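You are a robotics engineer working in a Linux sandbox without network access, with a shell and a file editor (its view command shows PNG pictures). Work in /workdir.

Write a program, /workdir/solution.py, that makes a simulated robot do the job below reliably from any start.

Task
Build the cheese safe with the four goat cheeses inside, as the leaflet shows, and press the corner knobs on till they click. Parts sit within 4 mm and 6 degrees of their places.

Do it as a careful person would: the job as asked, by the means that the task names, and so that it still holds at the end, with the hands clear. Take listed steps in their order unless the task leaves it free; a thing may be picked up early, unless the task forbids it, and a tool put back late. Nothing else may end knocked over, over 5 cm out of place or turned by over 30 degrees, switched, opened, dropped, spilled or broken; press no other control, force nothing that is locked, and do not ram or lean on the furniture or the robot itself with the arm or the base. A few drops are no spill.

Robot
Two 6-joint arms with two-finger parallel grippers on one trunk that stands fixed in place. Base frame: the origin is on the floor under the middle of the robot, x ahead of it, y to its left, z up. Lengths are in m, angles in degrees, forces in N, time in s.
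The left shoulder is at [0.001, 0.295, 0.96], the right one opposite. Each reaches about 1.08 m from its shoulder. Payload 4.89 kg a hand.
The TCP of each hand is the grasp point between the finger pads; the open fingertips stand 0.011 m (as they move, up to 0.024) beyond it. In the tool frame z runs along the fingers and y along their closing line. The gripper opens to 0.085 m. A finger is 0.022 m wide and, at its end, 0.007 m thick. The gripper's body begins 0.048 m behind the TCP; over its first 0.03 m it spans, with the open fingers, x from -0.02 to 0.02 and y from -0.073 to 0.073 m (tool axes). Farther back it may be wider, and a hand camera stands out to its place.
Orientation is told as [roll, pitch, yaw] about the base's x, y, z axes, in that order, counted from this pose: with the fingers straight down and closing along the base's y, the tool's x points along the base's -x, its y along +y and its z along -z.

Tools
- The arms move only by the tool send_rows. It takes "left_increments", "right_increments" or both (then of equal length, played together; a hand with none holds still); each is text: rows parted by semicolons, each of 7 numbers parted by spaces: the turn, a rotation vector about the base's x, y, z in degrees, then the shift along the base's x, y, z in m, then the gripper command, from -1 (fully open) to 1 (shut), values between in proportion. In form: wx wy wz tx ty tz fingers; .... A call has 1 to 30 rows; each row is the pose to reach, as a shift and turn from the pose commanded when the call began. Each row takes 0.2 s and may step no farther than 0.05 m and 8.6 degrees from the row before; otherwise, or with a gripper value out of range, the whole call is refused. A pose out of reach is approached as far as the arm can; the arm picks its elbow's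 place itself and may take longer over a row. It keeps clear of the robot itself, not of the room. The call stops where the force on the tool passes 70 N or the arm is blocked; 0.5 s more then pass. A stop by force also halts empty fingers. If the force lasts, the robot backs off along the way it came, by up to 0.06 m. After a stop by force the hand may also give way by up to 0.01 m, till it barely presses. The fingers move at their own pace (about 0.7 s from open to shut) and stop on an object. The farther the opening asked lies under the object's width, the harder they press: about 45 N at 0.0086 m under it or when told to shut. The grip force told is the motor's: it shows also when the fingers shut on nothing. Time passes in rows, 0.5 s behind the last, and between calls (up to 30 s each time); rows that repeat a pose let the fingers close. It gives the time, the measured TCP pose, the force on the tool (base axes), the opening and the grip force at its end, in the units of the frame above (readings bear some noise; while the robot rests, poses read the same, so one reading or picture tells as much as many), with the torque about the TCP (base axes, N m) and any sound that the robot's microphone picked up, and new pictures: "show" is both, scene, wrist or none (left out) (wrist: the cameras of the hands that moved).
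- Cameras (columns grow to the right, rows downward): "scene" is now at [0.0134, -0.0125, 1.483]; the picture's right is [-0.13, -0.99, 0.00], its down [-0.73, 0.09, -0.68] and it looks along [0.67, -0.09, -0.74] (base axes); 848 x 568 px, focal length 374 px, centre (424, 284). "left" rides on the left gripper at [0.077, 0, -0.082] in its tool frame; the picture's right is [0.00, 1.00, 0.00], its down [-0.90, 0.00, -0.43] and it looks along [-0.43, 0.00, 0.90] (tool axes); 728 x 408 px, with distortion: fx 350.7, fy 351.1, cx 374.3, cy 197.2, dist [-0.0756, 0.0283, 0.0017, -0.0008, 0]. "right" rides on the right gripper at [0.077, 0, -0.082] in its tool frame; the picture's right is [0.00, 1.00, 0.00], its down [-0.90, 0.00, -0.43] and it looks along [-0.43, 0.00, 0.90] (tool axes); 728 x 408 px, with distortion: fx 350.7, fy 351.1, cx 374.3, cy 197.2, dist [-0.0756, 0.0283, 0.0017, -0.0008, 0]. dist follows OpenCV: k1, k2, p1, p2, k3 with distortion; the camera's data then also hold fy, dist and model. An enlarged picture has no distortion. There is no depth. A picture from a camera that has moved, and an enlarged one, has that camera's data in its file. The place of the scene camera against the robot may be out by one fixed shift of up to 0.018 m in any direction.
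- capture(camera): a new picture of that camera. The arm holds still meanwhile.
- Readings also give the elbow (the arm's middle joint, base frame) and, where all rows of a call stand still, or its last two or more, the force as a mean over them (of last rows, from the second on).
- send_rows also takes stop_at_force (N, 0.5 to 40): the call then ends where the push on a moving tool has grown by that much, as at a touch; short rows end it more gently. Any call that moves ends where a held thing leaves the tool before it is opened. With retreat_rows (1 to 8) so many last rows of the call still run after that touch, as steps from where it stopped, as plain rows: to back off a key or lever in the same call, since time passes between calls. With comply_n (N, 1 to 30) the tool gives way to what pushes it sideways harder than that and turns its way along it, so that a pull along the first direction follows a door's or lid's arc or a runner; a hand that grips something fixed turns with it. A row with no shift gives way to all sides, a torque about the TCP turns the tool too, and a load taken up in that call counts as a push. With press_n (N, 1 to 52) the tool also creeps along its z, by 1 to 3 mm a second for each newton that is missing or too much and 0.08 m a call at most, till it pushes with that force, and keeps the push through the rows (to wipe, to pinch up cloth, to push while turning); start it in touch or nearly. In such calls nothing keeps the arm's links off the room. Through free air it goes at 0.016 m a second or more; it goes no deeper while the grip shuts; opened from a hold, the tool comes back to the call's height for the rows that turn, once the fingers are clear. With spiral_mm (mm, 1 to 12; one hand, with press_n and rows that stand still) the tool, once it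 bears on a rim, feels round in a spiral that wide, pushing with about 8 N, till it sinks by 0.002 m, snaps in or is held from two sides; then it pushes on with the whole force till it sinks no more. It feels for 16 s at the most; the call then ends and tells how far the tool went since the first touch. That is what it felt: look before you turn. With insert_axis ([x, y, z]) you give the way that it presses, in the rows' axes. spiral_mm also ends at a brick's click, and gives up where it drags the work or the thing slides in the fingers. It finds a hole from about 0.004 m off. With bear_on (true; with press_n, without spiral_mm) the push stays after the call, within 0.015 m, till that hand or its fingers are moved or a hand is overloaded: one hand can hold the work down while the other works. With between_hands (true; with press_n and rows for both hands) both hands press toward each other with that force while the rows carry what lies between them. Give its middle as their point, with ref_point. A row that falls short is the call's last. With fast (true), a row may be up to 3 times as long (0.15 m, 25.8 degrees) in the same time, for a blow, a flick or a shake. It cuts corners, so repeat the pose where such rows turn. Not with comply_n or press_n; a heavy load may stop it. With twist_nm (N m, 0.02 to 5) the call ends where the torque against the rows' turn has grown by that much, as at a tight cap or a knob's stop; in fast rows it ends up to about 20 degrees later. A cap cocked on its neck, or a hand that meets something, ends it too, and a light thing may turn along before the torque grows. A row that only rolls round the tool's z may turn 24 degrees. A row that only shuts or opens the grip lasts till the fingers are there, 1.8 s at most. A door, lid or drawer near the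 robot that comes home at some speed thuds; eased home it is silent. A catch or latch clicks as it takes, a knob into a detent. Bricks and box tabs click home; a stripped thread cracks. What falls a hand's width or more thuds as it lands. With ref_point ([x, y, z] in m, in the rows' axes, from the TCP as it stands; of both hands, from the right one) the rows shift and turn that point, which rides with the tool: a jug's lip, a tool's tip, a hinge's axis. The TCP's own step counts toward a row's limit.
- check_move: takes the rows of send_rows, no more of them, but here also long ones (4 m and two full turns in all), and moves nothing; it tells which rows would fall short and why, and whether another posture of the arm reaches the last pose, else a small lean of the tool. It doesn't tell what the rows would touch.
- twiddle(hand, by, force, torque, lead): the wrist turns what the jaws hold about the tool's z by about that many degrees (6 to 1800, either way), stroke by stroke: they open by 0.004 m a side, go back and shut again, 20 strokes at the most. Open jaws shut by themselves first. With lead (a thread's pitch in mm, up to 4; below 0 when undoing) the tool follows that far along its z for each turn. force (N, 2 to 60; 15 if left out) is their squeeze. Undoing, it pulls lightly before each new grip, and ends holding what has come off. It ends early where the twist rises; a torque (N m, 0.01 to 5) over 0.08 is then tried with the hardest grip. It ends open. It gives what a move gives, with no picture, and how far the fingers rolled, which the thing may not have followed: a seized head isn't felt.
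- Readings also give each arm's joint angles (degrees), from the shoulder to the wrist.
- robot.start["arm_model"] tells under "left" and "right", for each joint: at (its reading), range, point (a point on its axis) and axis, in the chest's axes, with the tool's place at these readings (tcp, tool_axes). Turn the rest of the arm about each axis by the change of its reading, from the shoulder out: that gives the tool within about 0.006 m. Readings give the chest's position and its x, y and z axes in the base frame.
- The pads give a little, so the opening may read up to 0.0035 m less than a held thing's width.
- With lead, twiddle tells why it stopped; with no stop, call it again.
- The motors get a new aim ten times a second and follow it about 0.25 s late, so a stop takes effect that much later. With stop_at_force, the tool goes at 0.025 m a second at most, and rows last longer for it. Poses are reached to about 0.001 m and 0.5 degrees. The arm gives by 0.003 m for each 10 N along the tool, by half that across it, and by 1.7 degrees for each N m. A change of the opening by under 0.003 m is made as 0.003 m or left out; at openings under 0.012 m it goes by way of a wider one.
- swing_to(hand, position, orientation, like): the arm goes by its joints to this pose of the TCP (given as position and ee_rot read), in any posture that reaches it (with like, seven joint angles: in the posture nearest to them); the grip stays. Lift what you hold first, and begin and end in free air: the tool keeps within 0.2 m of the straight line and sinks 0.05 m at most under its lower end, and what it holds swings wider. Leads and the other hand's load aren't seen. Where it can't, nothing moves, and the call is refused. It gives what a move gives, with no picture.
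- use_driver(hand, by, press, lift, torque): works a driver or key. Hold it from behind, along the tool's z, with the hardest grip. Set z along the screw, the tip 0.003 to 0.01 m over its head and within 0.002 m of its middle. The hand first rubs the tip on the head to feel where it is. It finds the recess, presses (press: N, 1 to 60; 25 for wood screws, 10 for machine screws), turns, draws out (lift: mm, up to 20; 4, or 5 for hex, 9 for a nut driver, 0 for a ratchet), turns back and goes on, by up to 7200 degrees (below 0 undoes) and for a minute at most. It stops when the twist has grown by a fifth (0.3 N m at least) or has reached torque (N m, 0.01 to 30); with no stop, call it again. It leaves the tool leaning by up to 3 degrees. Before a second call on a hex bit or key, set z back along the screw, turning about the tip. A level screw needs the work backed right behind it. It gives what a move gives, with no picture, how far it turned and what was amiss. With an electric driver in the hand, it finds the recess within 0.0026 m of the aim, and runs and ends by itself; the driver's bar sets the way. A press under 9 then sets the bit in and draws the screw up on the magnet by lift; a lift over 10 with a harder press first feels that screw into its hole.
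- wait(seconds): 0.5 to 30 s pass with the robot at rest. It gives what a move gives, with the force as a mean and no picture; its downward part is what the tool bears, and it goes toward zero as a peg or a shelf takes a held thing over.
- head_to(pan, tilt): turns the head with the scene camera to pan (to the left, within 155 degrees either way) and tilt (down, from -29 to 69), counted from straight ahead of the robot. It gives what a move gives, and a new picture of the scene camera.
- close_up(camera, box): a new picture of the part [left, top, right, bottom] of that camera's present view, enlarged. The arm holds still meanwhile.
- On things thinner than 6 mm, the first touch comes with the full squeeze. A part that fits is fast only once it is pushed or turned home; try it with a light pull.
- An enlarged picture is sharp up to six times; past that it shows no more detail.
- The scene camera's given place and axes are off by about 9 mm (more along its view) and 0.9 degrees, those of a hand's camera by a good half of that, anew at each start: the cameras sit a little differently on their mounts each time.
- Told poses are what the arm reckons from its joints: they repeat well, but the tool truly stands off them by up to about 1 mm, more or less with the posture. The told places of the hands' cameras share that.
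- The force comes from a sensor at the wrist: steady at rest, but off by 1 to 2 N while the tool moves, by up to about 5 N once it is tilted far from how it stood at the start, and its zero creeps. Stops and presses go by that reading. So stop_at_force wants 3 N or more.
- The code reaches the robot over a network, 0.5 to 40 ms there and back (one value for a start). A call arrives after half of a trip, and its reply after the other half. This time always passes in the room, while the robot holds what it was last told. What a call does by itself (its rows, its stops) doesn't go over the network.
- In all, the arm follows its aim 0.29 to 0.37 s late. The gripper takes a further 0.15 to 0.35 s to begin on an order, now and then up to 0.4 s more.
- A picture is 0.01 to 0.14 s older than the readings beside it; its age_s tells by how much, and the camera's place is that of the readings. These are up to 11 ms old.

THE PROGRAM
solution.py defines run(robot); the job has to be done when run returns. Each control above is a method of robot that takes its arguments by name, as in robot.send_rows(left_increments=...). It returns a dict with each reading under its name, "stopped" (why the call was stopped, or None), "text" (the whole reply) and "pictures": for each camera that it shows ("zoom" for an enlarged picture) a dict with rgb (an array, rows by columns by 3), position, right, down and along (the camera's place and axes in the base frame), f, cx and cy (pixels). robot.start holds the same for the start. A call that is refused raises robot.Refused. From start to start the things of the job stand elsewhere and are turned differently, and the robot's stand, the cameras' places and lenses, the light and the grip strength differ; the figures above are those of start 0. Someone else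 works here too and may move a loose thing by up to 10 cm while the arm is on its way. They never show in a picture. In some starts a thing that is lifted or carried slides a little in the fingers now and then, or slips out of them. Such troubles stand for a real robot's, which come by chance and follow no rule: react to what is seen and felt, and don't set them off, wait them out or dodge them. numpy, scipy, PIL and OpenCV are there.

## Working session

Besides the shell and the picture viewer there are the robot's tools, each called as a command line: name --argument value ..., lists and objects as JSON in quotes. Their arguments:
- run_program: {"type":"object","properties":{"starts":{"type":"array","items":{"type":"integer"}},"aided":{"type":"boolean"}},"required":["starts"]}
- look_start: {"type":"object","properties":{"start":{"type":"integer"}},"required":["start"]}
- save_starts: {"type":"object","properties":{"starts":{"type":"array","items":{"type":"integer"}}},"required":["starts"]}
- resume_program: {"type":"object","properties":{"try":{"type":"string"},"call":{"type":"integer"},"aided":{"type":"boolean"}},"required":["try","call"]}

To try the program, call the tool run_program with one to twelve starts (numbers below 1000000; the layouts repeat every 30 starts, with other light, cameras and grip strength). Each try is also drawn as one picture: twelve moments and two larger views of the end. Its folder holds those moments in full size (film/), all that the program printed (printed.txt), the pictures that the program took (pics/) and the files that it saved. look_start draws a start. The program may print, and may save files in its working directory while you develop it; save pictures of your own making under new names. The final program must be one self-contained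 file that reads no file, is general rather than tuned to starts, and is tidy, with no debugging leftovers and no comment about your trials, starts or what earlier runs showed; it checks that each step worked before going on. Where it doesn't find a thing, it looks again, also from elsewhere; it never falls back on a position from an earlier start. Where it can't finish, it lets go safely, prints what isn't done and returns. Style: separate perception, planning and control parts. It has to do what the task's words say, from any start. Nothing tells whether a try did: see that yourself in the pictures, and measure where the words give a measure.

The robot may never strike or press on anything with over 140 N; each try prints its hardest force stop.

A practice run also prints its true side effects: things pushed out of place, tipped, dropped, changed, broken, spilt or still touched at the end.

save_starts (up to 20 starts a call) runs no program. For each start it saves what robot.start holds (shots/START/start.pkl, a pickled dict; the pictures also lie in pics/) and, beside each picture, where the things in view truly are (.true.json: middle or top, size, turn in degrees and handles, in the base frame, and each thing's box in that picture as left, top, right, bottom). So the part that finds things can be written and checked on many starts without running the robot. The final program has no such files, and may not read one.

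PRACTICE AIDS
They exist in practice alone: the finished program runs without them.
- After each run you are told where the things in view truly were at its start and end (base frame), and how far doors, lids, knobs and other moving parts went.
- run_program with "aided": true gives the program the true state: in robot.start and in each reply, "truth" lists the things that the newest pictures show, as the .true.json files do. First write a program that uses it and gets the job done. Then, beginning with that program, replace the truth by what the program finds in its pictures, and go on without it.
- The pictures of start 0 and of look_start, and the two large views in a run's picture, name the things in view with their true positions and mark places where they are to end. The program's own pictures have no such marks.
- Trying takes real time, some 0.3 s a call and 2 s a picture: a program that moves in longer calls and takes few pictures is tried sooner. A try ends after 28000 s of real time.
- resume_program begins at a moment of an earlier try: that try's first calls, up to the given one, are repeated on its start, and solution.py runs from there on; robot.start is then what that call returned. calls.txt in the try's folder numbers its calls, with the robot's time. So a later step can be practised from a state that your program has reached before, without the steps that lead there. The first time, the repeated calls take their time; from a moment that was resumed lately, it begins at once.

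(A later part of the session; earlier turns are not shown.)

```bash
cd /workdir; cat src/40_plan.py
```

```text
# ======================================================================================
# Planning
# ======================================================================================

ROW_SHIFT, ROW_TURN = 0.045, 8.2
HOVER = 0.012


def backed_off(tool, length):
    return tool @ shift(-length * Z)


def stand_off(kind):
    """How far behind its grasp the hand stops to look at a part."""
    return kind.height - kind.hold.height + kind.hold.depth + 0.035


def approach(kind, grip, slant):
    """The tool's poses on its way to a grip: where it looks at the part, comes round it, and closes on it."""
    entry = backed_off(grip, 0.016) @ slant
    return backed_off(entry, stand_off(kind) - 0.016), entry, grip @ slant


def lean_of(tool):
    return tilt_of(tool @ DOWN)


def entry_height(kind):
    """How far above its place a part is brought through the open air."""
    return HOVER + (PIN_TOP - FLOOR_TOP if kind in (PANEL, FRONT) else kind.travel)


def leaning(spin, lean):
    """The tool turned about the upright, with its fingers leaning away from the camera's side."""
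    return turn(spin * Z) @ turn(-lean * Y) @ DOWN


@functools.lru_cache(maxsize=None)
def grips(kind):
    """The tool's poses in the part's frame, by spin and lean, and the leans."""
    hold = kind.hold
    leans = np.arange(hold.leans[0], hold.leans[1] + 1, 5)
    drops = hold.depth * np.cos(np.radians(leans)) + FINGER_HALF_WIDTH * np.abs(np.sin(np.radians(leans)))
    heights = np.maximum(hold.height, hold.lowest + drops)
    return np.array([[backed_off(raised(leaning(spin, lean), height), fingertip(hold.width) - hold.depth)
                      for lean, height in zip(leans, heights)]
                     for spin in np.arange(0, 360, hold.step)]), leans


@functools.lru_cache(maxsize=None)
def ball(radius):
    return Shape([turned_solid((0.45 * radius, -radius), (1.08 * radius, -0.4 * radius),
                               (1.08 * radius, 0.4 * radius), (0.45 * radius, radius), sides=8)])


class Kinematics:
    """The arm's joints for poses of the tool, in the posture that it starts in."""

    # The links from the hand to the shoulder: by how many balls each is taken, and their radius.
    LINKS = ((3, 0.05), (3, 0.05), (3, 0.05), (6, 0.055), (3, 0.08), (5, 0.1))
    RADII = np.repeat([radius for _, radius in LINKS], [count for count, _ in LINKS])

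    def __init__(self, start, side):
        model = start["arm_model"][side]
        points = np.array(model["point"]) + start["chest position"]
        sideways = np.array(model["axis"][1])
        tcp = np.array(model["tcp"]) + start["chest position"]
        forward = np.array(model["tool_axes"][2])
        self.shoulder = np.array([*points[0, :2], points[1, 2]])
        self.upper_offset, self.offset = (points[[1, 5]] - self.shoulder) @ sideways
        self.upper, self.lower = np.linalg.norm(np.cross(points[[3, 4]] - points[[1, 3]], sideways), axis=1)
        self.tool = (tcp - points[5]) @ forward
        self.wrist = np.linalg.norm(tcp - self.tool * forward - points[5])
        self.pitch_range = np.array(model["range"][4]) + (5, -5)
        self.roll_limit = model["range"][6][1] - 5

    def solve(self, tools):
        """For each pose: the reach to spare, the tool's spin with its turns counted, and points in the arm."""
        axes = tools[..., :3, :3]
        centre = tools[..., :3, 3] - self.tool * axes[..., 2]
        x, y, _ = np.moveaxis(centre - self.shoulder, -1, 0)
        heading = np.arctan2(y, x) - np.arcsin(np.clip(self.offset / np.hypot(x, y), -1, 1))
        sideways = np.stack([-np.sin(heading), np.cos(heading), 0 * heading], axis=-1)
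        ahead = unit(np.cross(axes[..., 2], sideways))
        bend = centre - self.wrist * ahead
        wrist = bend - self.offset * sideways
        reach, outward = np.linalg.norm(wrist - self.shoulder, axis=-1), unit(wrist - self.shoulder)
        along = np.minimum((self.upper ** 2 - self.lower ** 2 + reach ** 2) / (2 * reach), self.upper)[..., None]
        elbow = self.shoulder + along * outward + np.sqrt(self.upper ** 2 - along ** 2) * np.cross(outward, sideways)
        forearm = wrist - elbow
        pitch = 90 + np.degrees(np.arctan2(dot(ahead, np.cross(forearm, sideways)), dot(ahead, forearm)))
        roll = np.degrees(np.arctan2(dot(axes[..., 1], ahead), -dot(axes[..., 0], ahead)))
        inward = np.sign(self.offset) * dot(axes[..., 2], sideways)
        free = ((self.pitch_range[0] < pitch) & (pitch < self.pitch_range[1]) & (np.abs(roll) < self.roll_limit)
                & (-0.78 < inward) & (inward < 0.92))
        from_trunk = np.min([reach - 0.25, np.hypot(x, y) - 0.22, np.hypot(bend[..., 0], bend[..., 1]) - 0.18], axis=0)
        spare = np.minimum(self.upper + self.lower - reach, from_trunk)
        joints = [centre + 0.07 * axes[..., 2], centre, bend, wrist, elbow,
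                  *(point + self.upper_offset * sideways for point in (elbow, self.shoulder))]
        links = [a + (b - a) * step / count
                 for a, b, (count, _) in zip(joints, joints[1:], self.LINKS) for step in range(count)]
        return np.where(free, spare, -1), np.degrees(heading) - roll, np.stack(links, axis=-2)

    def bodies(self, tool, opening):
        """The hand and the arm, for the other arm to keep clear of."""
        links = zip(self.solve(tool)[2][1:], self.RADII[1:])
        return [(hand(opening), tool), *((ball(radius), shift(link)) for link, radius in links)]

    def coordinates(self, tool):
        """Position, lean (a level rotation vector) and spin; straight lines in these suit the wrist."""
        upward = -tool[:3, 2]
        lean = unit(np.cross(Z, upward)) * angle_between(Z, upward)
        spin = yaw_of(turn(-lean) @ tool @ DOWN)
        spin += 360 * np.round((self.solve(tool)[1] - spin) / 360)
        return np.array([*tool[:3, 3], *lean[:2], spin])

    @staticmethod
    def poses(coordinates):
        poses = np.tile(np.eye(4), (len(coordinates), 1, 1))
        poses[:, :3, :3] = (Rotation.from_rotvec(coordinates[:, 3:] * (1, 1, 0), degrees=True)
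                            * Rotation.from_rotvec(coordinates[:, 3:] * Z, degrees=True)).as_matrix()
        poses[:, :3, 3] = coordinates[:, :3]
        return poses @ DOWN


class Obstacles:
    """Bodies to keep clear of, with their faces in the base frame."""

    def __init__(self, bodies):
        self.solids = []
        for shape, pose in bodies:
            for solid in shape.solids:
                normals = solid.planes[:, :3] @ pose[:3, :3].T
                corners = apply(pose, solid.corners)
                self.solids.append((normals, solid.planes[:, 3] - normals @ pose[:3, 3],
                                    corners.min(axis=0), corners.max(axis=0)))

    def gaps(self, points, far):
        """How far each point is from the nearest body, up to far."""
        flat = points.reshape(-1, 3)
        gaps = np.full(len(flat), far)
        columns = flat.T.copy()
        for normals, offsets, low, high in self.solids:
            near = np.flatnonzero(columns[2] < high[2] + far)
            for axis in (0, 1):
                values = columns[axis, near]
                near = near[(values > low[axis] - far) & (values < high[axis] + far)]
            gaps[near] = np.minimum(gaps[near], (flat[near] @ normals.T + offsets).max(axis=1))
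        return gaps.reshape(points.shape[:-1])


@dataclass
class Job:
    """One part to be put into one slot or, where it has none, to be set upright."""

    part: Part
    grip: np.ndarray  # the tool in the part's frame
    slot: int = None
    seat: np.ndarray = field(default_factory=lambda: np.eye(4))  # how the part is to end, in the floor's frame
    slant: np.ndarray = field(default_factory=lambda: np.eye(4))  # how the tool is off the grip until it closes
    shown: list = field(default_factory=list)  # the poses in which the other hand has held the part out

    @property
    def kind(self):
        return self.part.kind

    @property
    def opening(self):
        return self.kind.catch.opening if self.slot is None else self.kind.hold.opening

    def approach(self):
        return approach(self.kind, self.part.pose @ self.grip, self.slant)

    def skin(self):
        """Points on the shut hand and the part in it, in the tool's frame."""
        return np.vstack([hand(self.kind.hold.width).skin, apply(inverse(self.grip), self.kind.body.skin)])

    def hover(self, floor):
        """The tool's pose from which the camera sees both the part and its place."""
        above = raised(floor @ self.seat @ self.grip, entry_height(self.kind))
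        return shift(-self.kind.aside * unit(above[:3, 0] * (X + Y))) @ above


@dataclass
class Route:
    line: np.ndarray  # its corners, in the coordinates of Kinematics
    rows: list        # the tool's poses
    cost: float


class Planner:
    """Chooses grasps, viewpoints and routes that the arm reaches without touching anything."""

    SPARE_REACH = 0.006
    IMPOSSIBLE = 1e4

    def __init__(self, kinematics, world):
        self.kinematics = kinematics
        self.world = world
        self.misses = []  # the tool's poses in which the fingers failed to take a part

    def obstacles(self, held=None, extra=()):
        """What stands in the way of the empty hand, or of the hand with that part."""
        world = self.world
        others = [(stand.kind.stand, stand.pose) for stand in world.stands] if held else world.helper
        return Obstacles([world.ground, world.leaflet, *world.bodies(held), *others, *extra])

    def lift(self, part, pose):
        """How far the part has to be raised from a pose to get clear of all around it."""
        rises = np.arange(0, 0.2, 0.002)
        points = apply(pose, part.kind.body.skin) + (rises[:, None, None] - 0.004) * Z
        return rises[np.argmax(self.obstacles(part).gaps(points, 0.01).min(axis=1) > 0.0075)]

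    def lowest(self, job, tool):
        """The pose straight below this one down to which the arm stays clear, whatever the fingers may meet."""
        tools = np.array([raised(tool, -drop) for drop in np.arange(0, 0.5, 0.005)])
        return tools[np.argmin(self.clearance(tools, -0.1 * Z[None], self.obstacles(job.part)) > 0.01)]

    def clearance(self, tools, skin, obstacles, far=0.025, least_spare=SPARE_REACH):
        """The least gap of the skin (points in the tool's frame) and the arm; -1 where out of reach."""
        spare, _, links = self.kinematics.solve(tools)
        reached = spare > least_spare
        radii = self.kinematics.RADII
        gaps = np.full(spare.shape, -1.0)
        gaps[reached] = np.minimum(obstacles.gaps(apply_each(tools[reached], skin), far).min(axis=-1),
                                   (obstacles.gaps(links[reached], far + radii.max()) - radii).min(axis=-1))
        return gaps

    def strain(self, stages, most_lean=65):
        """How bad it is for the arm to reach each tool's pose, in all of its stages."""
        spare = np.min([self.kinematics.solve(stage)[0] for stage in stages], axis=0)
        possible = (spare > self.SPARE_REACH) & (lean_of(stages[0]) < most_lean)
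        return np.where(possible, 1500 * np.maximum(0.03 - spare, 0), self.IMPOSSIBLE)

    def distrust(self, tools):
        """How much each pose is like one in which a grasp has failed."""
        return sum(150 * (np.abs((tools - miss)[..., :3, :] * (1, 1, 1, 30)).max(axis=(-2, -1)) < 0.3)
                   for miss in self.misses)

    def add_crowding(self, costs, tools, skin, obstacles, wanted, least=0.002):
        """Raises the costs of those poses that leave less room than is wanted."""
        possible = costs < self.IMPOSSIBLE
        gaps = self.clearance(tools[possible], skin, obstacles, wanted)
        costs[possible] += np.where(gaps >= least, 2000 * (wanted - gaps), self.IMPOSSIBLE)

    def grip_costs(self, kind, pose, rise, obstacles):
        """How bad each grip is for a part that stands at the pose and is lifted or lowered by rise."""
        tools = pose @ grips(kind)[0]
        stages = [tools, *(backed_off(tools, length) for length in (0.008, 0.025, stand_off(kind))),
                  raised(tools, rise)]
        costs = self.strain(stages) + self.distrust(tools)
        for stage, wanted in zip(stages, (0.002, 0.008, 0.008, 0.016)):
            self.add_crowding(costs, stage, hand(kind.hold.opening).skin, obstacles, wanted)
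        return costs, self.kinematics.solve(tools)[1]

    def jobs(self, parts, here):
        """Ways to put one of these parts, all of one kind, into a free slot, the best first.

        Parts are shared out so that the last slot can still be filled when the others are.
        """
        world, kind = self.world, parts[0].kind
        (tools, leans), slots = grips(kind), world.free_slots(kind)
        picks = [self.grip_costs(kind, part.pose, self.lift(part, part.pose), self.obstacles()) for part in parts]
        filled = self.obstacles(parts[0], [(kind.body, world.floor @ kind.slots[slot]) for slot in slots])
        places = [self.grip_costs(kind, world.floor @ kind.slots[slot], entry_height(kind), filled) for slot in slots]
        turns = np.arange(0, 360, kind.symmetry or kind.hold.step)
        spin_now = self.kinematics.solve(here)[1]
        totals = np.empty((len(parts), len(slots), len(turns), *tools.shape[:2]))
        for i, j, k in np.ndindex(totals.shape[:3]):
            pick_cost, pick_spin = picks[i]
            place_cost, place_spin = (np.roll(values, -round(turns[k] / kind.hold.step), axis=0)
                                      for values in places[j])
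            totals[i, j, k] = (pick_cost + place_cost + np.abs(leans) + 0.3 * np.abs(place_spin - pick_spin)
                               + 0.05 * np.abs(pick_spin - spin_now))
        shared = np.full(totals.shape[:2], 500.0)
        shared[linear_sum_assignment(np.minimum(totals.min(axis=(2, 3, 4)), self.IMPOSSIBLE))] = 0
        shared += 600 * np.array([[distance(part.pose, world.floor)] for part in parts])
        totals += shared[:, :, None, None, None]
        offered = set()
        for flat in np.argsort(totals, axis=None)[:np.sum(totals < self.IMPOSSIBLE)]:
            i, j, k, spin, lean = np.unravel_index(flat, totals.shape)
            manner = i, spin * kind.hold.step // 60
            if manner not in offered:
                offered.add(manner)
                note("job", kind.name, slots[j], turns[k], spin * kind.hold.step, leans[lean], totals.flat[flat])
                yield totals.flat[flat], Job(parts[i], tools[spin, lean], slots[j],
                                             kind.slots[slots[j]] @ turn(turns[k] * Z))

    def choose(self, parts, here):
        """The best job for one of these parts, counting the way to its slot, or None."""
        options = []
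        for count, (cost, job) in enumerate(self.jobs(parts, here) if parts else ()):
            if count >= 20 or len(options) >= 3 or any(total < cost + 60 for total, _ in options):
                break
            lifted = raised(job.part.pose @ job.grip, self.lift(job.part, job.part.pose))
            route = self.carry_route(job, lifted, job.hover(self.world.floor))
            if route:
                options.append((cost + 2 * route.cost, job))
                note("option", route.cost, len(route.rows))
        return min(options, key=lambda option: option[0])[1] if options else None

    def carry_route(self, job, start, goal, extra=()):
        return self.route(start, goal, job.skin(), self.obstacles(job.part, extra), job)

    def knob_press(self, slot):
        """The pose in which the shut fingers stand on the knob in this slot, or None."""
        seat = self.world.floor @ KNOB.slots[slot]
        tools = seat @ grips(KNOB)[0]
        tools[..., :3, 3] = apply(seat, KNOB.height * Z) - fingertip(0.0) * tools[..., :3, 2]
        costs = self.strain([tools, raised(tools, 2 * HOVER)]) + lean_of(tools)
        return tools[np.unravel_index(costs.argmin(), costs.shape)] if costs.min() < self.IMPOSSIBLE else None

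    def viewpoint(self, target, heading, lean, obstacles, height):
        """A pose over the target with the camera on it, at about that heading, lean and height; or None."""
        swings, tilts, heights = np.array(list(itertools.product(
            np.arange(-180, 180, 15), np.arange(-20, 41, 10), height - np.array((0, 0.03, 0.06))))).T
        tools = np.array([leaning(heading + swing, tilt) for swing, tilt in zip(swings, tilts)])
        cameras, sights = tools[:, :3, :3] @ CAMERA_PLACE, tools[:, :3, :3] @ turn(-17 * Y)[:3, 2]
        tools[:, :3, 3] = target - cameras + sights * ((heights + cameras[:, 2]) / sights[:, 2])[:, None]
        gaps = self.clearance(tools, hand(FULL_OPENING).skin, obstacles)
        usable = (gaps > 0.02) & (self.kinematics.solve(tools)[0] > 0.015)
        costs = 0.3 * np.abs(swings) + np.abs(tilts - lean) - 300 * heights + self.IMPOSSIBLE * ~usable
        return tools[np.argmin(costs)] if usable.any() else None

    @staticmethod
    def detours(start, goal, count):
        """Lines of six corners from start to goal: straight, over the top, and round about."""
        upward, way = np.eye(6)[2], goal - start
        lines = [[start] * 3 + [goal] * 3]
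        for top in max(start[2], goal[2]) + np.arange(0, 0.25, 0.02):
            above = start + (top - start[2]) * upward, goal + (top - goal[2]) * upward
            for share in (0, 0.2, 0.4, 0.6):
                climb = above[0] + share * (above[1] - above[0])
                lines.append([start, climb + (start[2] - top) * upward, climb, above[1], goal, goal])
        generator = np.random.default_rng(0)
        rises = generator.uniform(0, 0.16, (count, 2, 1)) * generator.integers(0, 2, (count, 2, 1))
        vias = start + np.sort(generator.uniform(-0.3, 1.3, (count, 2))).clip(0, 1)[..., None] * way
        vias[..., :2] += generator.normal(0, 0.05, (count, 1, 2)) + generator.normal(0, 0.025, (count, 2, 2))
        vias[..., 2] += 0.18 * generator.uniform(0, 1, (count, 1)) ** 2
        vias[::2, 0, 2] = start[2] + rises[::2, 0, 0]
        ends = np.array([start, goal]) + rises * upward
        return np.array(lines + [[start, first, *via, last, goal] for (first, last), via in zip(ends, vias)])

    def efforts(self, lines, job):
        """The rows that each line takes. They count more where a job's part is high up, or near the table's edge."""
        legs = np.diff(lines, axis=1)
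        rows = np.ceil(np.maximum(np.linalg.norm(legs[..., :3], axis=2) / ROW_SHIFT,
                                  np.linalg.norm(legs[..., 3:], axis=2) / ROW_TURN) - 0.01)
        rows += 0.7 * (rows > 0)
        if job:
            board, poses = self.world.board, self.kinematics.poses(lines.reshape(-1, 6)) @ inverse(job.grip)
            _, across, height = apply(inverse(board.pose), poses[:, :3, 3]).reshape(len(lines), -1, 3).T
            nearness = 1 - (across - board.ys[0]) / (0.1 + 0.4 * job.kind.height)
            risks = (15 * height + (5 + 100 * job.kind.height) * nearness.clip(0)).T
            rows *= 1 + (risks[:, 1:] + risks[:, :-1]) / 2
        return rows.sum(axis=1)

    def route(self, start, goal, skin, obstacles, job=None):
        """A quick way from start to goal with room to spare, or None."""
        kinematics = self.kinematics
        ends = kinematics.coordinates(start), kinematics.coordinates(goal)
        least_spare = min(self.SPARE_REACH, *(kinematics.solve(tool)[0] - 0.001 for tool in (start, goal)))
        end_gaps = self.clearance(np.array([start, goal]), skin, obstacles, least_spare=least_spare)

        def room(samples):
            gaps = self.clearance(kinematics.poses(samples), skin, obstacles, least_spare=least_spare)
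            unavoidable = np.minimum(*(gap + 0.25 * np.linalg.norm(samples[:, :3] - end[:3], axis=1)
                                       for gap, end in zip(end_gaps, ends)))
            return np.min(gaps[gaps < unavoidable - 0.001], initial=0.025)

        def improved(best, lines):
            for effort, line in sorted(zip(self.efforts(lines, job), lines), key=lambda pair: pair[0]):
                if best and effort > best.cost:
                    break
                rows = to_rows(line)
                steps = np.arange(0.25, len(rows) - 0.99, 0.25)
                samples = np.column_stack([np.interp(steps, np.arange(len(rows)), column) for column in rows.T])
                for stride in (7, 1):
                    least = room(samples[stride // 2::stride])
                    cost = effort + 1000 * (0.025 - least)
                    if least < 0.005 or best and cost > best.cost:
                        break
                else:
                    best = Route(line, list(kinematics.poses(rows[1:])), cost)
            return best

        best = improved(None, self.detours(*ends, 200)) or improved(None, self.detours(*ends, 1000))
        generator = np.random.default_rng(0)
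        for _ in range(6 if best and job else 0):
            best = improved(best, variations(best.line, generator))
        return best


def variations(line, generator, count=40):
    """Lines like this one, with some of the inner corners moved a little or toward a neighbour."""
    lines = np.tile(line, (count, 1, 1))
    lines[:, 1:-1, :3] += generator.normal(0, 0.015, (count, 4, 3)) * generator.integers(0, 2, (count, 4, 1))
    for other in lines:
        corner = generator.integers(1, 5)
        other[corner] += min(generator.uniform(0, 2), 1) * (other[corner + generator.choice((-1, 1))] - other[corner])
    return lines


def to_rows(line):
    """Cuts a line of corners into rows; the arm waits a row at each sharp corner so as not to cut it."""
    rows, previous = [line[0]], np.zeros(3)
    for start, end in zip(line, line[1:]):
        step = end - start
        size = max(np.linalg.norm(step[:3]) / ROW_SHIFT, np.linalg.norm(step[3:]) / ROW_TURN)
        if size < 0.01:
            continue
        if previous.any() and angle_between(previous, step[:3]) > 35:
            rows.append(start)
        rows += list(np.linspace(start, end, int(np.ceil(size)) + 1)[1:])
        previous = step[:3]
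    return np.array(rows + [line[-1]] * (len(rows) == 1))
```

```bash
cd /workdir; cat src/42_rescue.py src/50_arm.py
```

```text
def gaps_to(shape, pose, tools, opening):
    """How near the hand comes to a body in each of the tool's poses."""
    body, skin = Obstacles([(shape, pose)]), hand(opening).skin
    return np.concatenate([body.gaps(apply_each(some, skin), 0.02).min(axis=-1)
                           for some in np.array_split(tools, len(tools) // 1000 + 1)])


@functools.lru_cache(maxsize=None)
def catches(kind):
    """The grips for a fallen part, their slants, their approaches, and how unsafe each is."""
    catch, tip, options = kind.catch, fingertip(kind.hold.width), []
    slants = [(about(tip * Z, skew * X) @ shift(offset * Y), abs(skew) + 8000 * abs(offset))
              for skew in catch.skews for offset in catch.offsets]
    for place, lean, depth in itertools.product(catch.places, catch.leans, catch.depths):
        grip = backed_off(place @ leaning(0, lean), tip - depth)
        lever = np.linalg.norm(place[:3, 3] - kind.shape.centre)
        unsafety = 6000 * (catch.depths[0] - depth) + 300 * lever + (0 if kind.stand else 2 * max(abs(lean) - 60, 0))
        options += [(grip, slant, approach(kind, grip, slant), unsafety + risk) for slant, risk in slants]
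    columns = [np.array(column) for column in zip(*options)]
    fitting = gaps_to(kind.body, np.eye(4), columns[2], catch.opening).min(axis=1) > 0
    return [column[fitting] for column in columns]


TAKING_WAY = 0.085  # the straight way on which the other hand comes and goes


def wide_opening(kind):
    return kind.hold.width + 0.035


@functools.lru_cache(maxsize=None)
def side_grips(kind):
    """The grips, level or from a little above, with which the other hand leaves the top of a part free."""
    tools = np.array([backed_off(place @ leaning(0, lean), fingertip(kind.hold.width) - kind.catch.depths[0])
                      for place in kind.catch.places for lean in kind.catch.leans])
    usual, leans = grips(kind)
    room = [gaps_to(hand(kind.hold.opening), grip, tools, kind.hold.width) for grip in usual[:, leans == 0][:, 0]]
    camera_below = tools[:, 2, 0] < 0
    return tools[camera_below & (np.abs(lean_of(tools) - 75) < 16) & (np.median(room, axis=0) > 0.012)]


@functools.lru_cache(maxsize=None)
def attitudes():
    """The tool spun and leant in all ways, up to nearly level."""
    leans = [0 * X, *(lean * axis for lean in (20, 40, 60, 80) for axis in circle(1, 0, sides=12))]
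    return np.array([turn(lean) @ leaning(spin, 0) for lean in leans for spin in range(0, 360, 20)])


NEIGHBOURS = np.array(list(itertools.product((-1, 0, 1), repeat=3)))


def flood(start, tolls):
    """For each cell of a grid, the length of the shortest way from the start, with the tolls on it."""
    lengths = np.full(tolls.shape, 1e9)
    lengths[start] = 0
    strides = np.linalg.norm(NEIGHBOURS, axis=1).reshape(3, 3, 3)
    for _ in range(max(tolls.shape)):
        lengths = np.minimum(lengths, ndimage.grey_erosion(lengths, structure=-strides) + tolls)
    return lengths


def downhill(lengths, cell):
    """The indices of the cells on the way from this one back to the start of the flood."""
    cells = [cell]
    while lengths[tuple(cells[-1])] > 0:
        around = (cells[-1] + NEIGHBOURS).clip(0, np.subtract(lengths.shape, 1))
        around = around[lengths[tuple(around.T)] < lengths[tuple(cells[-1])]]
        cells.append(around[np.argmin(lengths[tuple(around.T)] + np.linalg.norm(around - cells[-1], axis=1))])
    return tuple(np.transpose(cells))


class Rescue(Planner):
    """Plans how a fallen part gets upright again.

    A squat part is put down on the board the right way up. A tall one is given to the other hand, which holds it
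    upright to be taken anew. A panel that lies flat is first dragged out over the edge of the board.
    """

    DRAG_OPENING = 0.06

    def __init__(self, kinematics, helper_kinematics, world):
        super().__init__(kinematics, world)
        self.helper = Planner(helper_kinematics, world)

    def catch(self, part, pose):
        """The best job that takes a part as it lies at the pose and lets it be set upright, or None."""
        kind, world = part.kind, self.world
        tools, slants, ways, unsafety = catches(kind)
        looks, entries, closings = np.moveaxis(pose @ ways, 1, 0)
        costs = unsafety + 0.5 * lean_of(closings) + self.strain([closings, looks, raised(closings, 0.08)], 61)
        costs += self.distrust(closings)
        ground, bodies = Obstacles([world.ground]), Obstacles([world.leaflet, *world.bodies(part), *world.helper])
        skin = hand(kind.catch.opening).skin
        for stage, points in ((closings, skin), (closings, hand(kind.hold.width).skin), (entries, skin)):
            self.add_crowding(costs, stage, points, ground, 0.002, least=0.0003)
        for stage, wanted in ((closings, 0.008), (entries, 0.008), (looks, 0.014)):
            self.add_crowding(costs, stage, skin, bodies, wanted, least=0.001)
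        note("catches", kind.name, int(np.sum(costs < self.IMPOSSIBLE)), costs.min())
        for index in np.argsort(costs)[:min(np.sum(costs < self.IMPOSSIBLE), 30)]:
            job = Job(part, tools[index], slant=slants[index])
            if (self.meeting(job) if kind.stand else self.rest(job)) is not None:
                note("catch", job, costs[index], closings[index])
                return job
        return None

    def removal(self, part):
        """A job that takes a knob like a ball, to put it down in the open as it lies; or None."""
        upright = shift(part.middle) @ inverse(KNOB.catch.places[0])
        job = self.catch(part, upright) if part.kind is KNOB else None
        return job and replace(job, grip=inverse(part.pose) @ upright @ job.grip, seat=inverse(upright) @ part.pose)

    def rest(self, job):
        """The pose in which the part in hand is best put down, or None."""
        if not job.part.views:
            return job.part.pose
        return self.easiest(job, *(self.free_stands(job) if job.kind.stand else self.clear_places(job)))

    def any_rest(self, job):
        """A pose on a bare spot in which the part hangs under the upright hand, or None."""
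        return self.easiest(job, *self.clear_places(replace(job, seat=DOWN @ inverse(job.grip))))

    def easiest(self, job, poses, costs):
        """Of these poses with their costs, that in which the part in hand is best let go; or None."""
        kind, world = job.kind, self.world
        if not len(poses):
            return None
        tools = poses @ job.grip
        costs += self.strain([tools, backed_off(tools, stand_off(kind)), raised(tools, 0.03)], 61)
        costs += 0.2 * lean_of(tools) + 0.05 * np.abs(self.kinematics.solve(tools)[1])
        costs[np.argsort(costs)[400:]] = self.IMPOSSIBLE
        bodies = Obstacles([world.leaflet, *world.bodies(job.part)])
        for stage in (tools, backed_off(tools, stand_off(kind))):
            self.add_crowding(costs, stage, hand(job.opening).skin, bodies, 0.02, least=0.005)
        return poses[costs.argmin()] if costs.min() < self.IMPOSSIBLE else None

    def free_stands(self, job):
        """The poses of the part in hand in the empty stands of its kind, and their costs."""
        kind, world = job.kind, self.world
        stands = [stand for stand in world.stands if stand.kind is kind and not any(
            world.stands_in(other, stand) for other in world.loose if other is not job.part)]
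        poses = [stand.pose @ turn(angle * Z) for stand in stands for angle in range(0, 360, kind.lookalike)]
        return np.array(poses), np.zeros(len(poses))

    def clear_places(self, job):
        """Poses on bare spots of the board from which the part in hand comes to rest if let go, and their costs."""
        kind, board, bodies = job.kind, self.world.board, Obstacles(self.world.bodies(job.part))
        spots = replace(board, pitch=0.03).grid().reshape(-1, 3)
        inside = -box(board.xs, board.ys, (-1, 1)).gap(apply(inverse(board.pose), spots))
        room = np.minimum(bodies.gaps(spots + 0.005 * Z, 0.2), inside) - kind.half_width
        costs = 100 * np.linalg.norm(spots - job.part.middle, axis=1) - 1500 * np.minimum(room, 0.06)
        best = [index for index in np.argsort(costs)[:16] if room[index] > 0.005]
        options, lying = [], frame(job.seat[:3, :3], (0, 0, 0))
        for tilt in (0, 10, -10, 20, -20, 30, -30):
            pose = turn(tilt * (lying @ job.grip)[:3, 1]) @ lying
            part_low = apply(pose, kind.body.corners)[:, 2].min()
            hand_low = apply(pose @ job.grip, hand(kind.hold.width).corners)[:, 2].min()
            fall = max(part_low - hand_low, 0)
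            pose = shift((fall - part_low) * Z - kind.body.middle(pose) * (X + Y)) @ pose
            options += [(shift(spots[index]) @ turn(spin * Z) @ pose, costs[index] + 3 * abs(tilt) + 4000 * fall)
                        for index in best for spin in range(0, 360, 20) if fall < 0.008]
        options = [option for option in options if bodies.gaps(apply(option[0], kind.body.corners), 0.01).min() > 0.004]
        return np.array([pose for pose, _ in options]), np.array([cost for _, cost in options])

    def meeting_place(self):
        """A point high over that end of the board which is on the other arm's side."""
        board = self.world.board
        return apply(board.pose, (board.xs[0] + 0.14, np.mean(board.ys), 0.29))

    def meeting(self, job):
        """The part's pose and the other hand's grip for handing over the part in hand, or None."""
        kind, takes = job.kind, side_grips(job.kind)
        giving = [(kind.hold.width, job.grip, backed_off(takes, length), wide_opening(kind))
                  for length in (0, 0.03, 0.06)]
        leaving = [(job.opening, backed_off(job.grip, length), takes, kind.hold.width) for length in (0, 0.03)]
        room = np.min([gaps_to(hand(opening), *stage) for opening, *stage in giving + leaving], axis=0)
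        takes, room = takes[room > 0.006], room[room > 0.006]
        if not len(takes):
            return None
        poses = attitudes() @ inverse(job.grip)
        poses[:, :3, 3] = self.meeting_place() - poses[:, :3, :3] @ kind.shape.centre
        givers, takers = poses @ job.grip, poses[:, None] @ takes
        costs = self.ease(self, givers)[:, None] + self.ease(self.helper, takers) + 3000 * (0.02 - room)
        costs += self.helper.distrust(takers)
        costs += 0.3 * np.abs(lean_of(takers) - 70) + (0.3 * lean_of(givers) + 0.1 * tilt_of(poses))[:, None]
        obstacles = self.obstacles(job.part)
        for flat in np.argsort(costs, axis=None)[:min(np.sum(costs < self.IMPOSSIBLE), 60)]:
            i, j = np.unravel_index(flat, costs.shape)
            arm = self.obstacles(job.part, self.kinematics.bodies(givers[i], kind.hold.width)[1:])
            coming = np.array([takers[i, j], backed_off(takers[i, j], TAKING_WAY)])
            if (self.helper.clearance(coming, hand(wide_opening(kind)).skin, arm).min() > 0.015
                    and self.clearance(givers[i:i + 1], job.skin(), obstacles).min() > 0.015):
                note("meeting", costs[i, j], room[j], lean_of(givers[i]), lean_of(takers[i, j]), takes[j][:3, 3])
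                return poses[i], takes[j]
        return None

    @staticmethod
    def ease(planner, tools):
        """How bad each pose is for an arm that is to move about there."""
        spins = planner.kinematics.solve(tools)[1]
        return planner.strain([tools, backed_off(tools, TAKING_WAY)], 101) + 0.1 * np.abs(spins)

    def showing(self, job, here, first_arm):
        """The other hand's route to where it holds its part about upright at the meeting place, or None."""
        upright = [shift(self.meeting_place() - job.kind.shape.centre) @ turn(yaw * Z) @ job.grip
                   for yaw in range(0, 360, 15)]
        tools = np.array([tool @ turn(roll * Z) for tool in upright for roll in (0, 14, -14)])
        costs = self.ease(self.helper, tools) + 5 * tilt_of(tools @ inverse(job.grip))
        costs += [angle_between(tool[:3, 2], here[:3, 2]) for tool in tools]
        costs += [sum(150 * (turn_between(tool, earlier) < 25) for earlier in job.shown) for tool in tools]
        self.helper.add_crowding(costs, tools, job.skin(), self.obstacles(job.part), 0.025, least=0.01)
        best = tools[np.argsort(costs)[:min(np.sum(costs < self.IMPOSSIBLE), 10)]]
        return next(filter(None, (self.helper.carry_route(job, here, tool, first_arm) for tool in best)), None)

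    def drag(self, part):
        """The tool's poses that drag a flat panel to where it can be caught, and its pose there; or None."""
        kind, board = part.kind, self.world.board
        if not kind.gauze or abs(part.pose[2, 1]) < 0.99 or not 0 < part.middle[2] - board.pose[2, 3] < 0.012:
            return None
        bodies = Obstacles([self.world.leaflet, *self.world.bodies(part)])
        middle = apply(inverse(board.pose), part.middle)
        xs, ys = (np.arange(round(100 * (low - at)), round(100 * (high - at))) / 100
                  for (low, high), at in zip((board.xs, board.ys), middle))
        angles = np.arange(-90, 91, 7.5)
        moves = np.tile([about(part.middle, angle * Z) for angle in angles], (len(xs), len(ys), 1, 1, 1))
        moves[..., :3, 3] += xs[:, None, None, None] * board.pose[:3, 0] + ys[:, None, None] * board.pose[:3, 1]
        rim = kind.body.skin[(kind.body.skin[:, 1] > 0.003) & (kind.gauze.gap(kind.body.skin * (X + Z)) > 0.005)]
        gaps = bodies.gaps(apply_each(moves @ part.pose, rim), 0.01).min(axis=-1)
        corners = apply_each(inverse(board.pose) @ moves @ part.pose, kind.body.corners)
        overhangs = box(board.xs, board.ys, (-1, 1)).gap(corners).max(axis=-1)
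        start = tuple(np.abs(values).argmin() for values in (xs, ys, angles))
        tolls = 1e5 * (0.01 - gaps) ** 2 + self.IMPOSSIBLE * (gaps < min(gaps[start] - 0.002, 0.001))
        lengths = flood(start, tolls + 1000 * np.maximum(overhangs - 0.03, 0))
        askew = (angles + yaw_of(inverse(board.pose) @ part.pose) + 45) % 90 - 45
        goals = np.argwhere((np.abs(overhangs - 0.027) < 0.005) & (np.abs(askew) <= 3.75) & (lengths < self.IMPOSSIBLE))
        on_top = backed_off(shift(part.middle + 0.002 * Z) @ attitudes()[:18], fingertip(self.DRAG_OPENING))
        for goal in sorted(map(tuple, goals), key=lambda goal: lengths[goal])[:60:2]:
            tools = moves[downhill(lengths, goal)][::-1, None] @ on_top
            room = self.clearance(tools, hand(self.DRAG_OPENING).skin, bodies).min(axis=0)
            if room.max() > 0.005 and self.catch(part, moves[goal] @ part.pose):
                best = np.argmax(room - 1e-5 * np.abs(self.kinematics.solve(tools[0])[1]))
                return tools[:, best], moves[goal] @ part.pose
        return None




# ======================================================================================
# Control
# ======================================================================================

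class Mishap(Exception):
    """A step went wrong; the text says how."""


def steps(start, goal, length=0.049):
    """The poses of a straight move, no farther apart than a row may be."""
    rotation, vector = difference(start, goal)
    count = int(np.ceil(max(np.linalg.norm(vector) / length, np.linalg.norm(rotation) / 8.5, 0.5)))
    return [displaced(start, rotation * share, vector * share) for share in np.arange(1, count + 1) / count]


def nearest_on(line, pose):
    """The pose on a line of poses that is nearest to this one."""
    options = []
    for start, end in zip(line, line[1:]):
        rotation, vector = difference(start, end)
        share = np.clip((pose - start)[:3, 3] @ vector / max(vector @ vector, 1e-12), 0, 1)
        options.append(displaced(start, share * rotation, share * vector))
    return min(options, key=lambda option: distance(option, pose))


class Arm:
    """One arm with its gripper and its camera."""

    CALL_ROWS = 30

    def __init__(self, robot, side):
        self.robot = robot
        self.side = side
        self.readings = robot.start
        self.aim = self.pose  # the commanded pose, which rows count from
        self.opening = FULL_OPENING
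        self.mount = np.eye(4)
        self.strength = 45.0  # the full grip's force
        self.sounds = collections.Counter()

    def reading(self, name):
        return self.readings[f"{self.side}_{name}"]

    @property
    def pose(self):
        rotation = Rotation.from_euler("xyz", self.reading("ee_rot"), degrees=True)
        return frame(rotation.as_matrix(), self.reading("position")) @ DOWN

    @property
    def width(self):
        return self.reading("gripper_width")

    def holds(self, job, force=1.0):
        """Whether the fingers press on the job's part; they may lie askew on one that has fallen."""
        slack = 0.008 if job.slot is None else 0.003
        return -0.003 < self.width - job.kind.hold.width < slack and self.reading("gripper_force") > force

    def play(self, *poses, **options):
        """Moves through the poses, and tells whether that went without a stop."""
        rows = [row for a, b in zip([self.aim, *poses], poses) for row in steps(a, b)]
        fingers_command = 1 - 2 * self.opening / FULL_OPENING
        start = self.aim
        for first in range(0, len(rows), self.CALL_ROWS):
            batch = rows[first:first + self.CALL_ROWS]
            text = ";".join(" ".join(f"{value:.5f}" for value in np.r_[(*difference(start, row), fingers_command)])
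                            for row in batch)
            self.readings = self.robot.send_rows(**{f"{self.side}_increments": text}, **options)
            for heard in re.findall(r"heard:(.*)", self.readings["text"]):
                self.sounds.update(re.findall(r"\w+", heard.replace("click", "snap")))
            if self.readings["stopped"]:
                self._reckon_aim(nearest_on([start, *batch], self.pose))
                return False
            start = batch[-1]
        self._reckon_aim(start)
        return True

    def _reckon_aim(self, expected):
        """The joints stick a little, so small misses are taken over only in part."""
        rotation, vector = difference(expected, self.pose)
        share = 0.25 if np.linalg.norm(vector) < 0.003 and np.linalg.norm(rotation) < 1.5 else 1
        self.aim = displaced(expected, share * rotation, share * vector)

    def move(self, *poses):
        """Moves through the poses, in what should be free air."""
        for way in (poses, poses[-1:]):
            if not self.play(*way):
                raise Mishap(f"the arm was {self.readings['stopped']}")
            if distance(self.pose, poses[-1]) < 0.003:
                return
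        raise Mishap("the arm fell short of its aim")

    def push_down(self, goal, force):
        """Goes over the goal and down to it and beyond, until something bears that force."""
        self.play(at_height(goal, self.aim), raised(goal, -0.005 - 0.0008 * force), stop_at_force=force)
        return self.pose[2, 3] - goal[2, 3]

    def set_opening(self, opening):
        self.opening = opening
        self.play(self.aim)

    def open_and_leave(self, opening, goal):
        self.opening = opening
        self.move(self.aim, *steps(self.aim, goal, 0.025))

    def grip(self, job):
        """Closes the fingers on a part, gently if it is soft, and tells whether they hold it."""
        hold = job.kind.hold
        if hold.squeeze is None:
            self.set_opening(0.0)
            self.strength = max(self.reading("gripper_force"), 15.0)
        else:
            self.set_opening(hold.width - max(0.0022, 0.0006 + 0.0095 * hold.squeeze / self.strength))
            for _ in range(4):
                before = self.width
                if self.play(self.aim) and abs(self.width - before) < 0.0005:
                    break
        return self.holds(job, force=2.5)

    def look(self):
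        picture = self.robot.capture(camera=self.side)["pictures"][self.side]
        return View({**picture, "position": apply(self.pose, CAMERA_PLACE)}, self.mount,
                    [(fingers(round(self.width, 3)), self.pose)])
```

```bash
cd /workdir; sed -n 1,300p src/60_build.py
```

```text
class Scout:
    """Takes the right hand's camera over the board, and keeps the world up to date by what it shows."""

    HEIGHT = 0.3
    # Places along the board, with the camera's heading and lean, from which it is overlooked.
    STATIONS = ((0.03, 30, 10), (0.4, 45, 20), (0.28, 60, 10), (0.12, 135, 0), (-0.15, 165, 0), (-0.31, 105, 0),
                (-0.3, 45, 10))
    MORE_STATIONS = ((-0.1, 20, 10), (0.2, 10, 10), (0, 90, 0), (-0.4, 90, 0))
    SEARCH_ORDER = (ROOF, RACK, CHEESE, FRONT, PANEL, POST, KNOB)

    def __init__(self, robot):
        self.robot = robot
        self.arm = Arm(robot, "right")
        self.world = self.planner = None

    def find_work(self):
        """The board, roughly, from the head's camera."""
        for direction in (None, (0, 45), (-30, 45), (30, 45)):
            reply = (self.robot.capture(camera="scene") if direction is None
                     else self.robot.head_to(pan=direction[0], tilt=direction[1]))
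            view = View(reply["pictures"]["scene"])
            floor = find_floor(view)
            if floor is not None:
                return find_board([view], floor)
        raise Mishap("the safe's floor wasn't found")

    def travel(self, goal, opening, obstacles=None):
        skin = hand(max(opening, self.arm.opening)).skin
        route = self.planner.route(self.arm.aim, goal, skin, obstacles or self.planner.obstacles())
        if route is None:
            raise Mishap("there is no free way for the hand")
        self.arm.opening = opening
        self.arm.move(*route.rows)

    def look_at(self, target, heading, lean, height=HEIGHT):
        """A view of the target, from above whatever is missing and may stand there."""
        planner, obstacles = self.planner, self.planner.obstacles(extra=self.world.unknown())
        for height in (height, self.HEIGHT):
            goal = planner.viewpoint(target, yaw_of(self.world.board.pose) + heading, lean, obstacles, height)
            if goal is not None:
                above = planner.clearance(self.arm.aim[None], hand(FULL_OPENING).skin, obstacles)[0] > 0
                self.travel(goal, FULL_OPENING, obstacles if above else None)
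                return self.arm.look()
        raise Mishap("the board can't be overlooked")

    def overlook(self, along, heading, lean):
        return self.look_at(apply(self.world.board.pose, along * X), heading, lean)

    def calibrate(self, views):
        """Measures the safe's floor, and by it the true place of the hand's camera."""
        for view in views:
            floor = find_floor(view)
            if floor is not None:
                fit = calibrate(FLOOR.shape, floor, views)
                self.arm.mount = views[0].mount
                note("mount", self.arm.mount, fit)
                if fit.convincing:
                    return levelled(fit.pose)
        raise Mishap("the safe's floor couldn't be measured from near by")

    def survey(self):
        """Finds the board, the safe's floor and all the parts, and learns their colours."""
        self.world = world = World(self.find_work())
        self.planner = Rescue(Kinematics(self.robot.start, "right"), Kinematics(self.robot.start, "left"), world)
        views = [self.overlook(*station) for station in self.STATIONS]
        world.set_board(find_board(views, self.calibrate(views)))
        for station in (*self.MORE_STATIONS, None):
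            for kind in self.SEARCH_ORDER:
                if kind in (ROOF, POST):
                    world.align(views)
                world.search(kind, views)
            if world.read_label(views) and not world.unknown() or station is None:
                break
            views.append(self.overlook(*station))
        world.palette = Palette(views, world.scenery())
        note("surveyed", world)

    def look_for(self, kind):
        """Looks for the missing parts of a kind: first where one was last seen, then all over the board."""
        world, origin = self.world, self.world.last_seen
        along = apply(inverse(world.board.pose), origin[:3, 3])[0]
        stations = sorted(self.STATIONS + self.MORE_STATIONS, key=lambda station: abs(station[0] - along))
        stations = [(along, heading, 10) for heading in (160, 90, 20)] + stations
        views = []
        for first in range(0, len(stations), 3):
            views += [self.overlook(*station) for station in stations[first:first + 3]]
            world.align(views[first:])
            world.notice_knocks(kind, views[first:])
            for part in world.suspects(kind, views):
                world.loose.append(part)
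                if not self.inspect(part, origin):
                    world.loose.remove(part)
                elif not world.missing(kind):
                    return

    def inspect(self, part, origin):
        """Measures a part that may lie any way up from two sides; tells whether it is there."""
        height, views = 0.1 + 1.2 * part.kind.shape.radius, []
        for headings in ((10, 110), (60, 160)):
            views += [self.look_at(part.middle, heading, 15, height) for heading in headings]
            witnesses = self.world.measure_fallen(part, views, origin)
            if witnesses != 1:
                break
        return witnesses > 1

    def review(self, kind):
        """Looks from above at where the safe stands, and at which parts of this kind are in it."""
        for heading in (60, 120, 15):
            along = apply(inverse(self.world.board.pose), self.world.floor[:3, 3])[0]
            views = [self.overlook(along, heading, 0)]
            fit = self.world.measure_safe(views)
            if fit.convincing:
                self.world.take_stock(kind, fit.pose, views)
                return
        raise Mishap("the safe isn't to be found")


class Builder(Scout):
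    """Carries out the leaflet's steps, and checks each."""

    PARKED = shift((0.35, 0.55, 1.2)) @ DOWN
    # For each new look at a part that hasn't gone in: where around its place it is tried.
    PROBES = (((0, 0),), ((0, 0), (1.5, 0), (-1.5, 0), (0, 1.5), (0, -1.5)),
              ((0, 0), (1.7, 1.7), (-1.7, -1.7), (1.7, -1.7), (-1.7, 1.7), (3, 0), (-3, 0), (0, 3), (0, -3)),
              ((0, 0),))
    PATIENCE = 3  # how often the same mishap may recur with one kind of part

    def __init__(self, robot):
        super().__init__(robot)
        self.helper = Arm(robot, "left")
        self.job = None     # the job whose part is in the right hand
        self.offer = None   # the job whose part is in the left hand
        self.dropped = False  # whether a part has fallen since the cheeses were last seen in their places

    def build(self):
        self.helper.move(self.PARKED)
        self.survey()
        for kind in LEAFLET_STEPS:
            self.fill(kind)
        self.review(KNOB)
        self.fill(KNOB)
        self.secure_knobs()

    def unfinished(self):
        """The parts that aren't in their places, in words."""
        counts = [(kind, len(self.world.free_slots(kind) if self.world else kind.slots)) for kind in LEAFLET_STEPS]
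        return ", ".join(f"{count} x {kind.name}" for kind, count in counts if count)

    def fill(self, kind):
        """Puts in all the parts of one kind."""
        mishaps = collections.Counter()
        while self.world.free_slots(kind):
            note("checkpoint", self)
            try:
                self.place(self.pick(kind))
            except Mishap as mishap:
                mishaps[str(mishap)] += 1
                if mishaps[str(mishap)] > self.PATIENCE:
                    raise
                print(f"Trying again: {mishap}.")
                note("mishap", str(mishap))
                with contextlib.suppress(Mishap):
                    self.let_go()
                    self.review(kind)
            else:
                if self.dropped and kind in (POST, PANEL, FRONT):
                    self.tidy_cheeses()

    def tidy_cheeses(self):
        """Puts back those cheeses that a falling part has knocked off their places."""
        self.dropped = False
        try:
            self.review(CHEESE)
            self.fill(CHEESE)
        except Mishap as mishap:
            print(f"Going on although {mishap}.")
            self.let_go()

    def give_up(self):
        """Frees both hands, and takes them away from the work."""
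        with contextlib.suppress(Mishap):
            self.let_go()
        with contextlib.suppress(Mishap):
            self.overlook(*self.STATIONS[0])
        if self.offer:
            self.helper.play(self.planner.helper.lowest(self.offer, self.helper.aim), stop_at_force=3)
            with contextlib.suppress(Mishap):
                self.open_helper(self.offer)
                self.park_helper()

    # ---- Taking a part ----

    def pick(self, kind):
        """Takes a loose part of this kind so that it can be put in, and returns that job."""
        for _ in range(12):
            job = self.next_job(kind)
            if job and self.sight(job) and self.grasp(job):
                if self.offer:
                    self.open_helper(self.offer)
                    self.park_helper()
                if job.slot is not None:
                    return job
                if kind.stand:
                    self.hand_over(job)
                else:
                    self.set_down(job, self.planner.rest(job))
        raise Mishap(f"no {kind.name} could be taken")

    def next_job(self, kind):
        """What to take next: the part in the other hand, else a fallen one, else one that stands; or None as yet."""
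        world, planner = self.world, self.planner
        if self.offer:
            part = self.present(self.offer)
            return planner.choose([part], self.arm.aim) or planner.catch(part, part.pose)
        self.park_helper()
        if world.missing(kind):
            self.look_for(kind)
        fallen = [part for part in world.loose_parts(kind) if part.views]
        for part in fallen:
            job = planner.choose([part], self.arm.aim) or planner.catch(part, part.pose) or planner.removal(part)
            if job or self.drag(part):
                return job
        job = planner.choose([part for part in world.loose_parts(kind) if not part.views], self.arm.aim)
        if job is None:
            reason = "can't be reached" if world.loose_parts(kind) else "isn't to be found"
            for part in fallen:
                world.lose(part)
            raise Mishap(f"a {kind.name} {reason}")
        return job

    def sight(self, job):
        """Goes before the part and measures it from there; tells whether all is as the job was planned for."""
        look, _, expected = job.approach()
        self.travel(look, job.opening)
        view = self.arm.look()
        found = self.world.measure_loose(job.part, view)
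        closing = job.approach()[2]
        as_planned = distance(expected, closing) < 0.006 and turn_between(expected, closing) < 8
        return not self.world.notice_moves([view], job.part) and found and as_planned

    def grasp(self, job):
        """Goes down round the part and closes the fingers; tells whether they hold it."""
        arm, (look, entry, closing) = self.arm, job.approach()
        arm.play(backed_off(look, -0.02), entry, closing, stop_at_force=4)
        if distance(arm.pose, closing) > 0.025:  # too far out for the fingers to have met the part
            arm.play(entry, closing, stop_at_force=4)
        if distance(arm.pose, closing) < 0.003 and arm.grip(job):
            rotation, vector = difference(np.eye(4), inverse(closing) @ arm.pose)
            job.grip = job.grip @ displaced(np.eye(4), rotation * Y, vector * (X + Z))
            self.job = job
            return True
        note("missed", job, closing)
        self.planner.misses.append(closing)
        arm.opening = job.opening
        arm.move(arm.aim, shift((entry - closing)[:3, 3]) @ arm.aim, look)
        if job.part.views:
            self.world.lose(job.part)
        else:
            self.world.measure_loose(job.part, arm.look())
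        return False

    def release(self, job, goal=None):
        """Opens the fingers and draws the hand back along them."""
        self.job = None
        self.arm.open_and_leave(job.opening, backed_off(self.arm.aim, stand_off(job.kind)) if goal is None else goal)

    def let_go(self):
        """Frees the right hand; a part that it still holds is set down, upright if that can be done."""
        arm, job, planner = self.arm, self.job, self.planner
        with contextlib.suppress(Mishap):
            self.park_helper()
        for place_for in (planner.rest, planner.any_rest):
            if self.job and arm.holds(job):
                with contextlib.suppress(Mishap):
                    self.set_down(job, place_for(job))
        if self.job:
            self.job, self.dropped = None, True
            self.world.lose(job.part, under=arm.pose @ inverse(job.grip))
            if arm.holds(job):
                arm.play(planner.lowest(job, arm.aim), stop_at_force=3)
                self.release(job)

    # ---- Setting a fallen part upright ----

    def set_down(self, job, pose):
        """Puts the part in hand down at a pose, from where it can be taken anew."""
        arm, world, part = self.arm, self.world, job.part
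        if pose is None:
            raise Mishap(f"there is no place for the {job.kind.name}")
        lift = self.planner.lift(part, pose)
        self.carry(job, raised(pose @ job.grip, lift))
        propped = any(world.stands_in(Part(job.kind, pose), stand) for stand in world.stands)
        if propped:
            self.check_grip(job, arm.look())
            self.lower(job, pose @ job.grip, lift - HOVER, self.PROBES[1])
        else:
            arm.push_down(pose @ job.grip, 3)
        if tilt_of(pose) > 45 or job.kind.stand and not propped:
            world.lose(part, under=pose)
```

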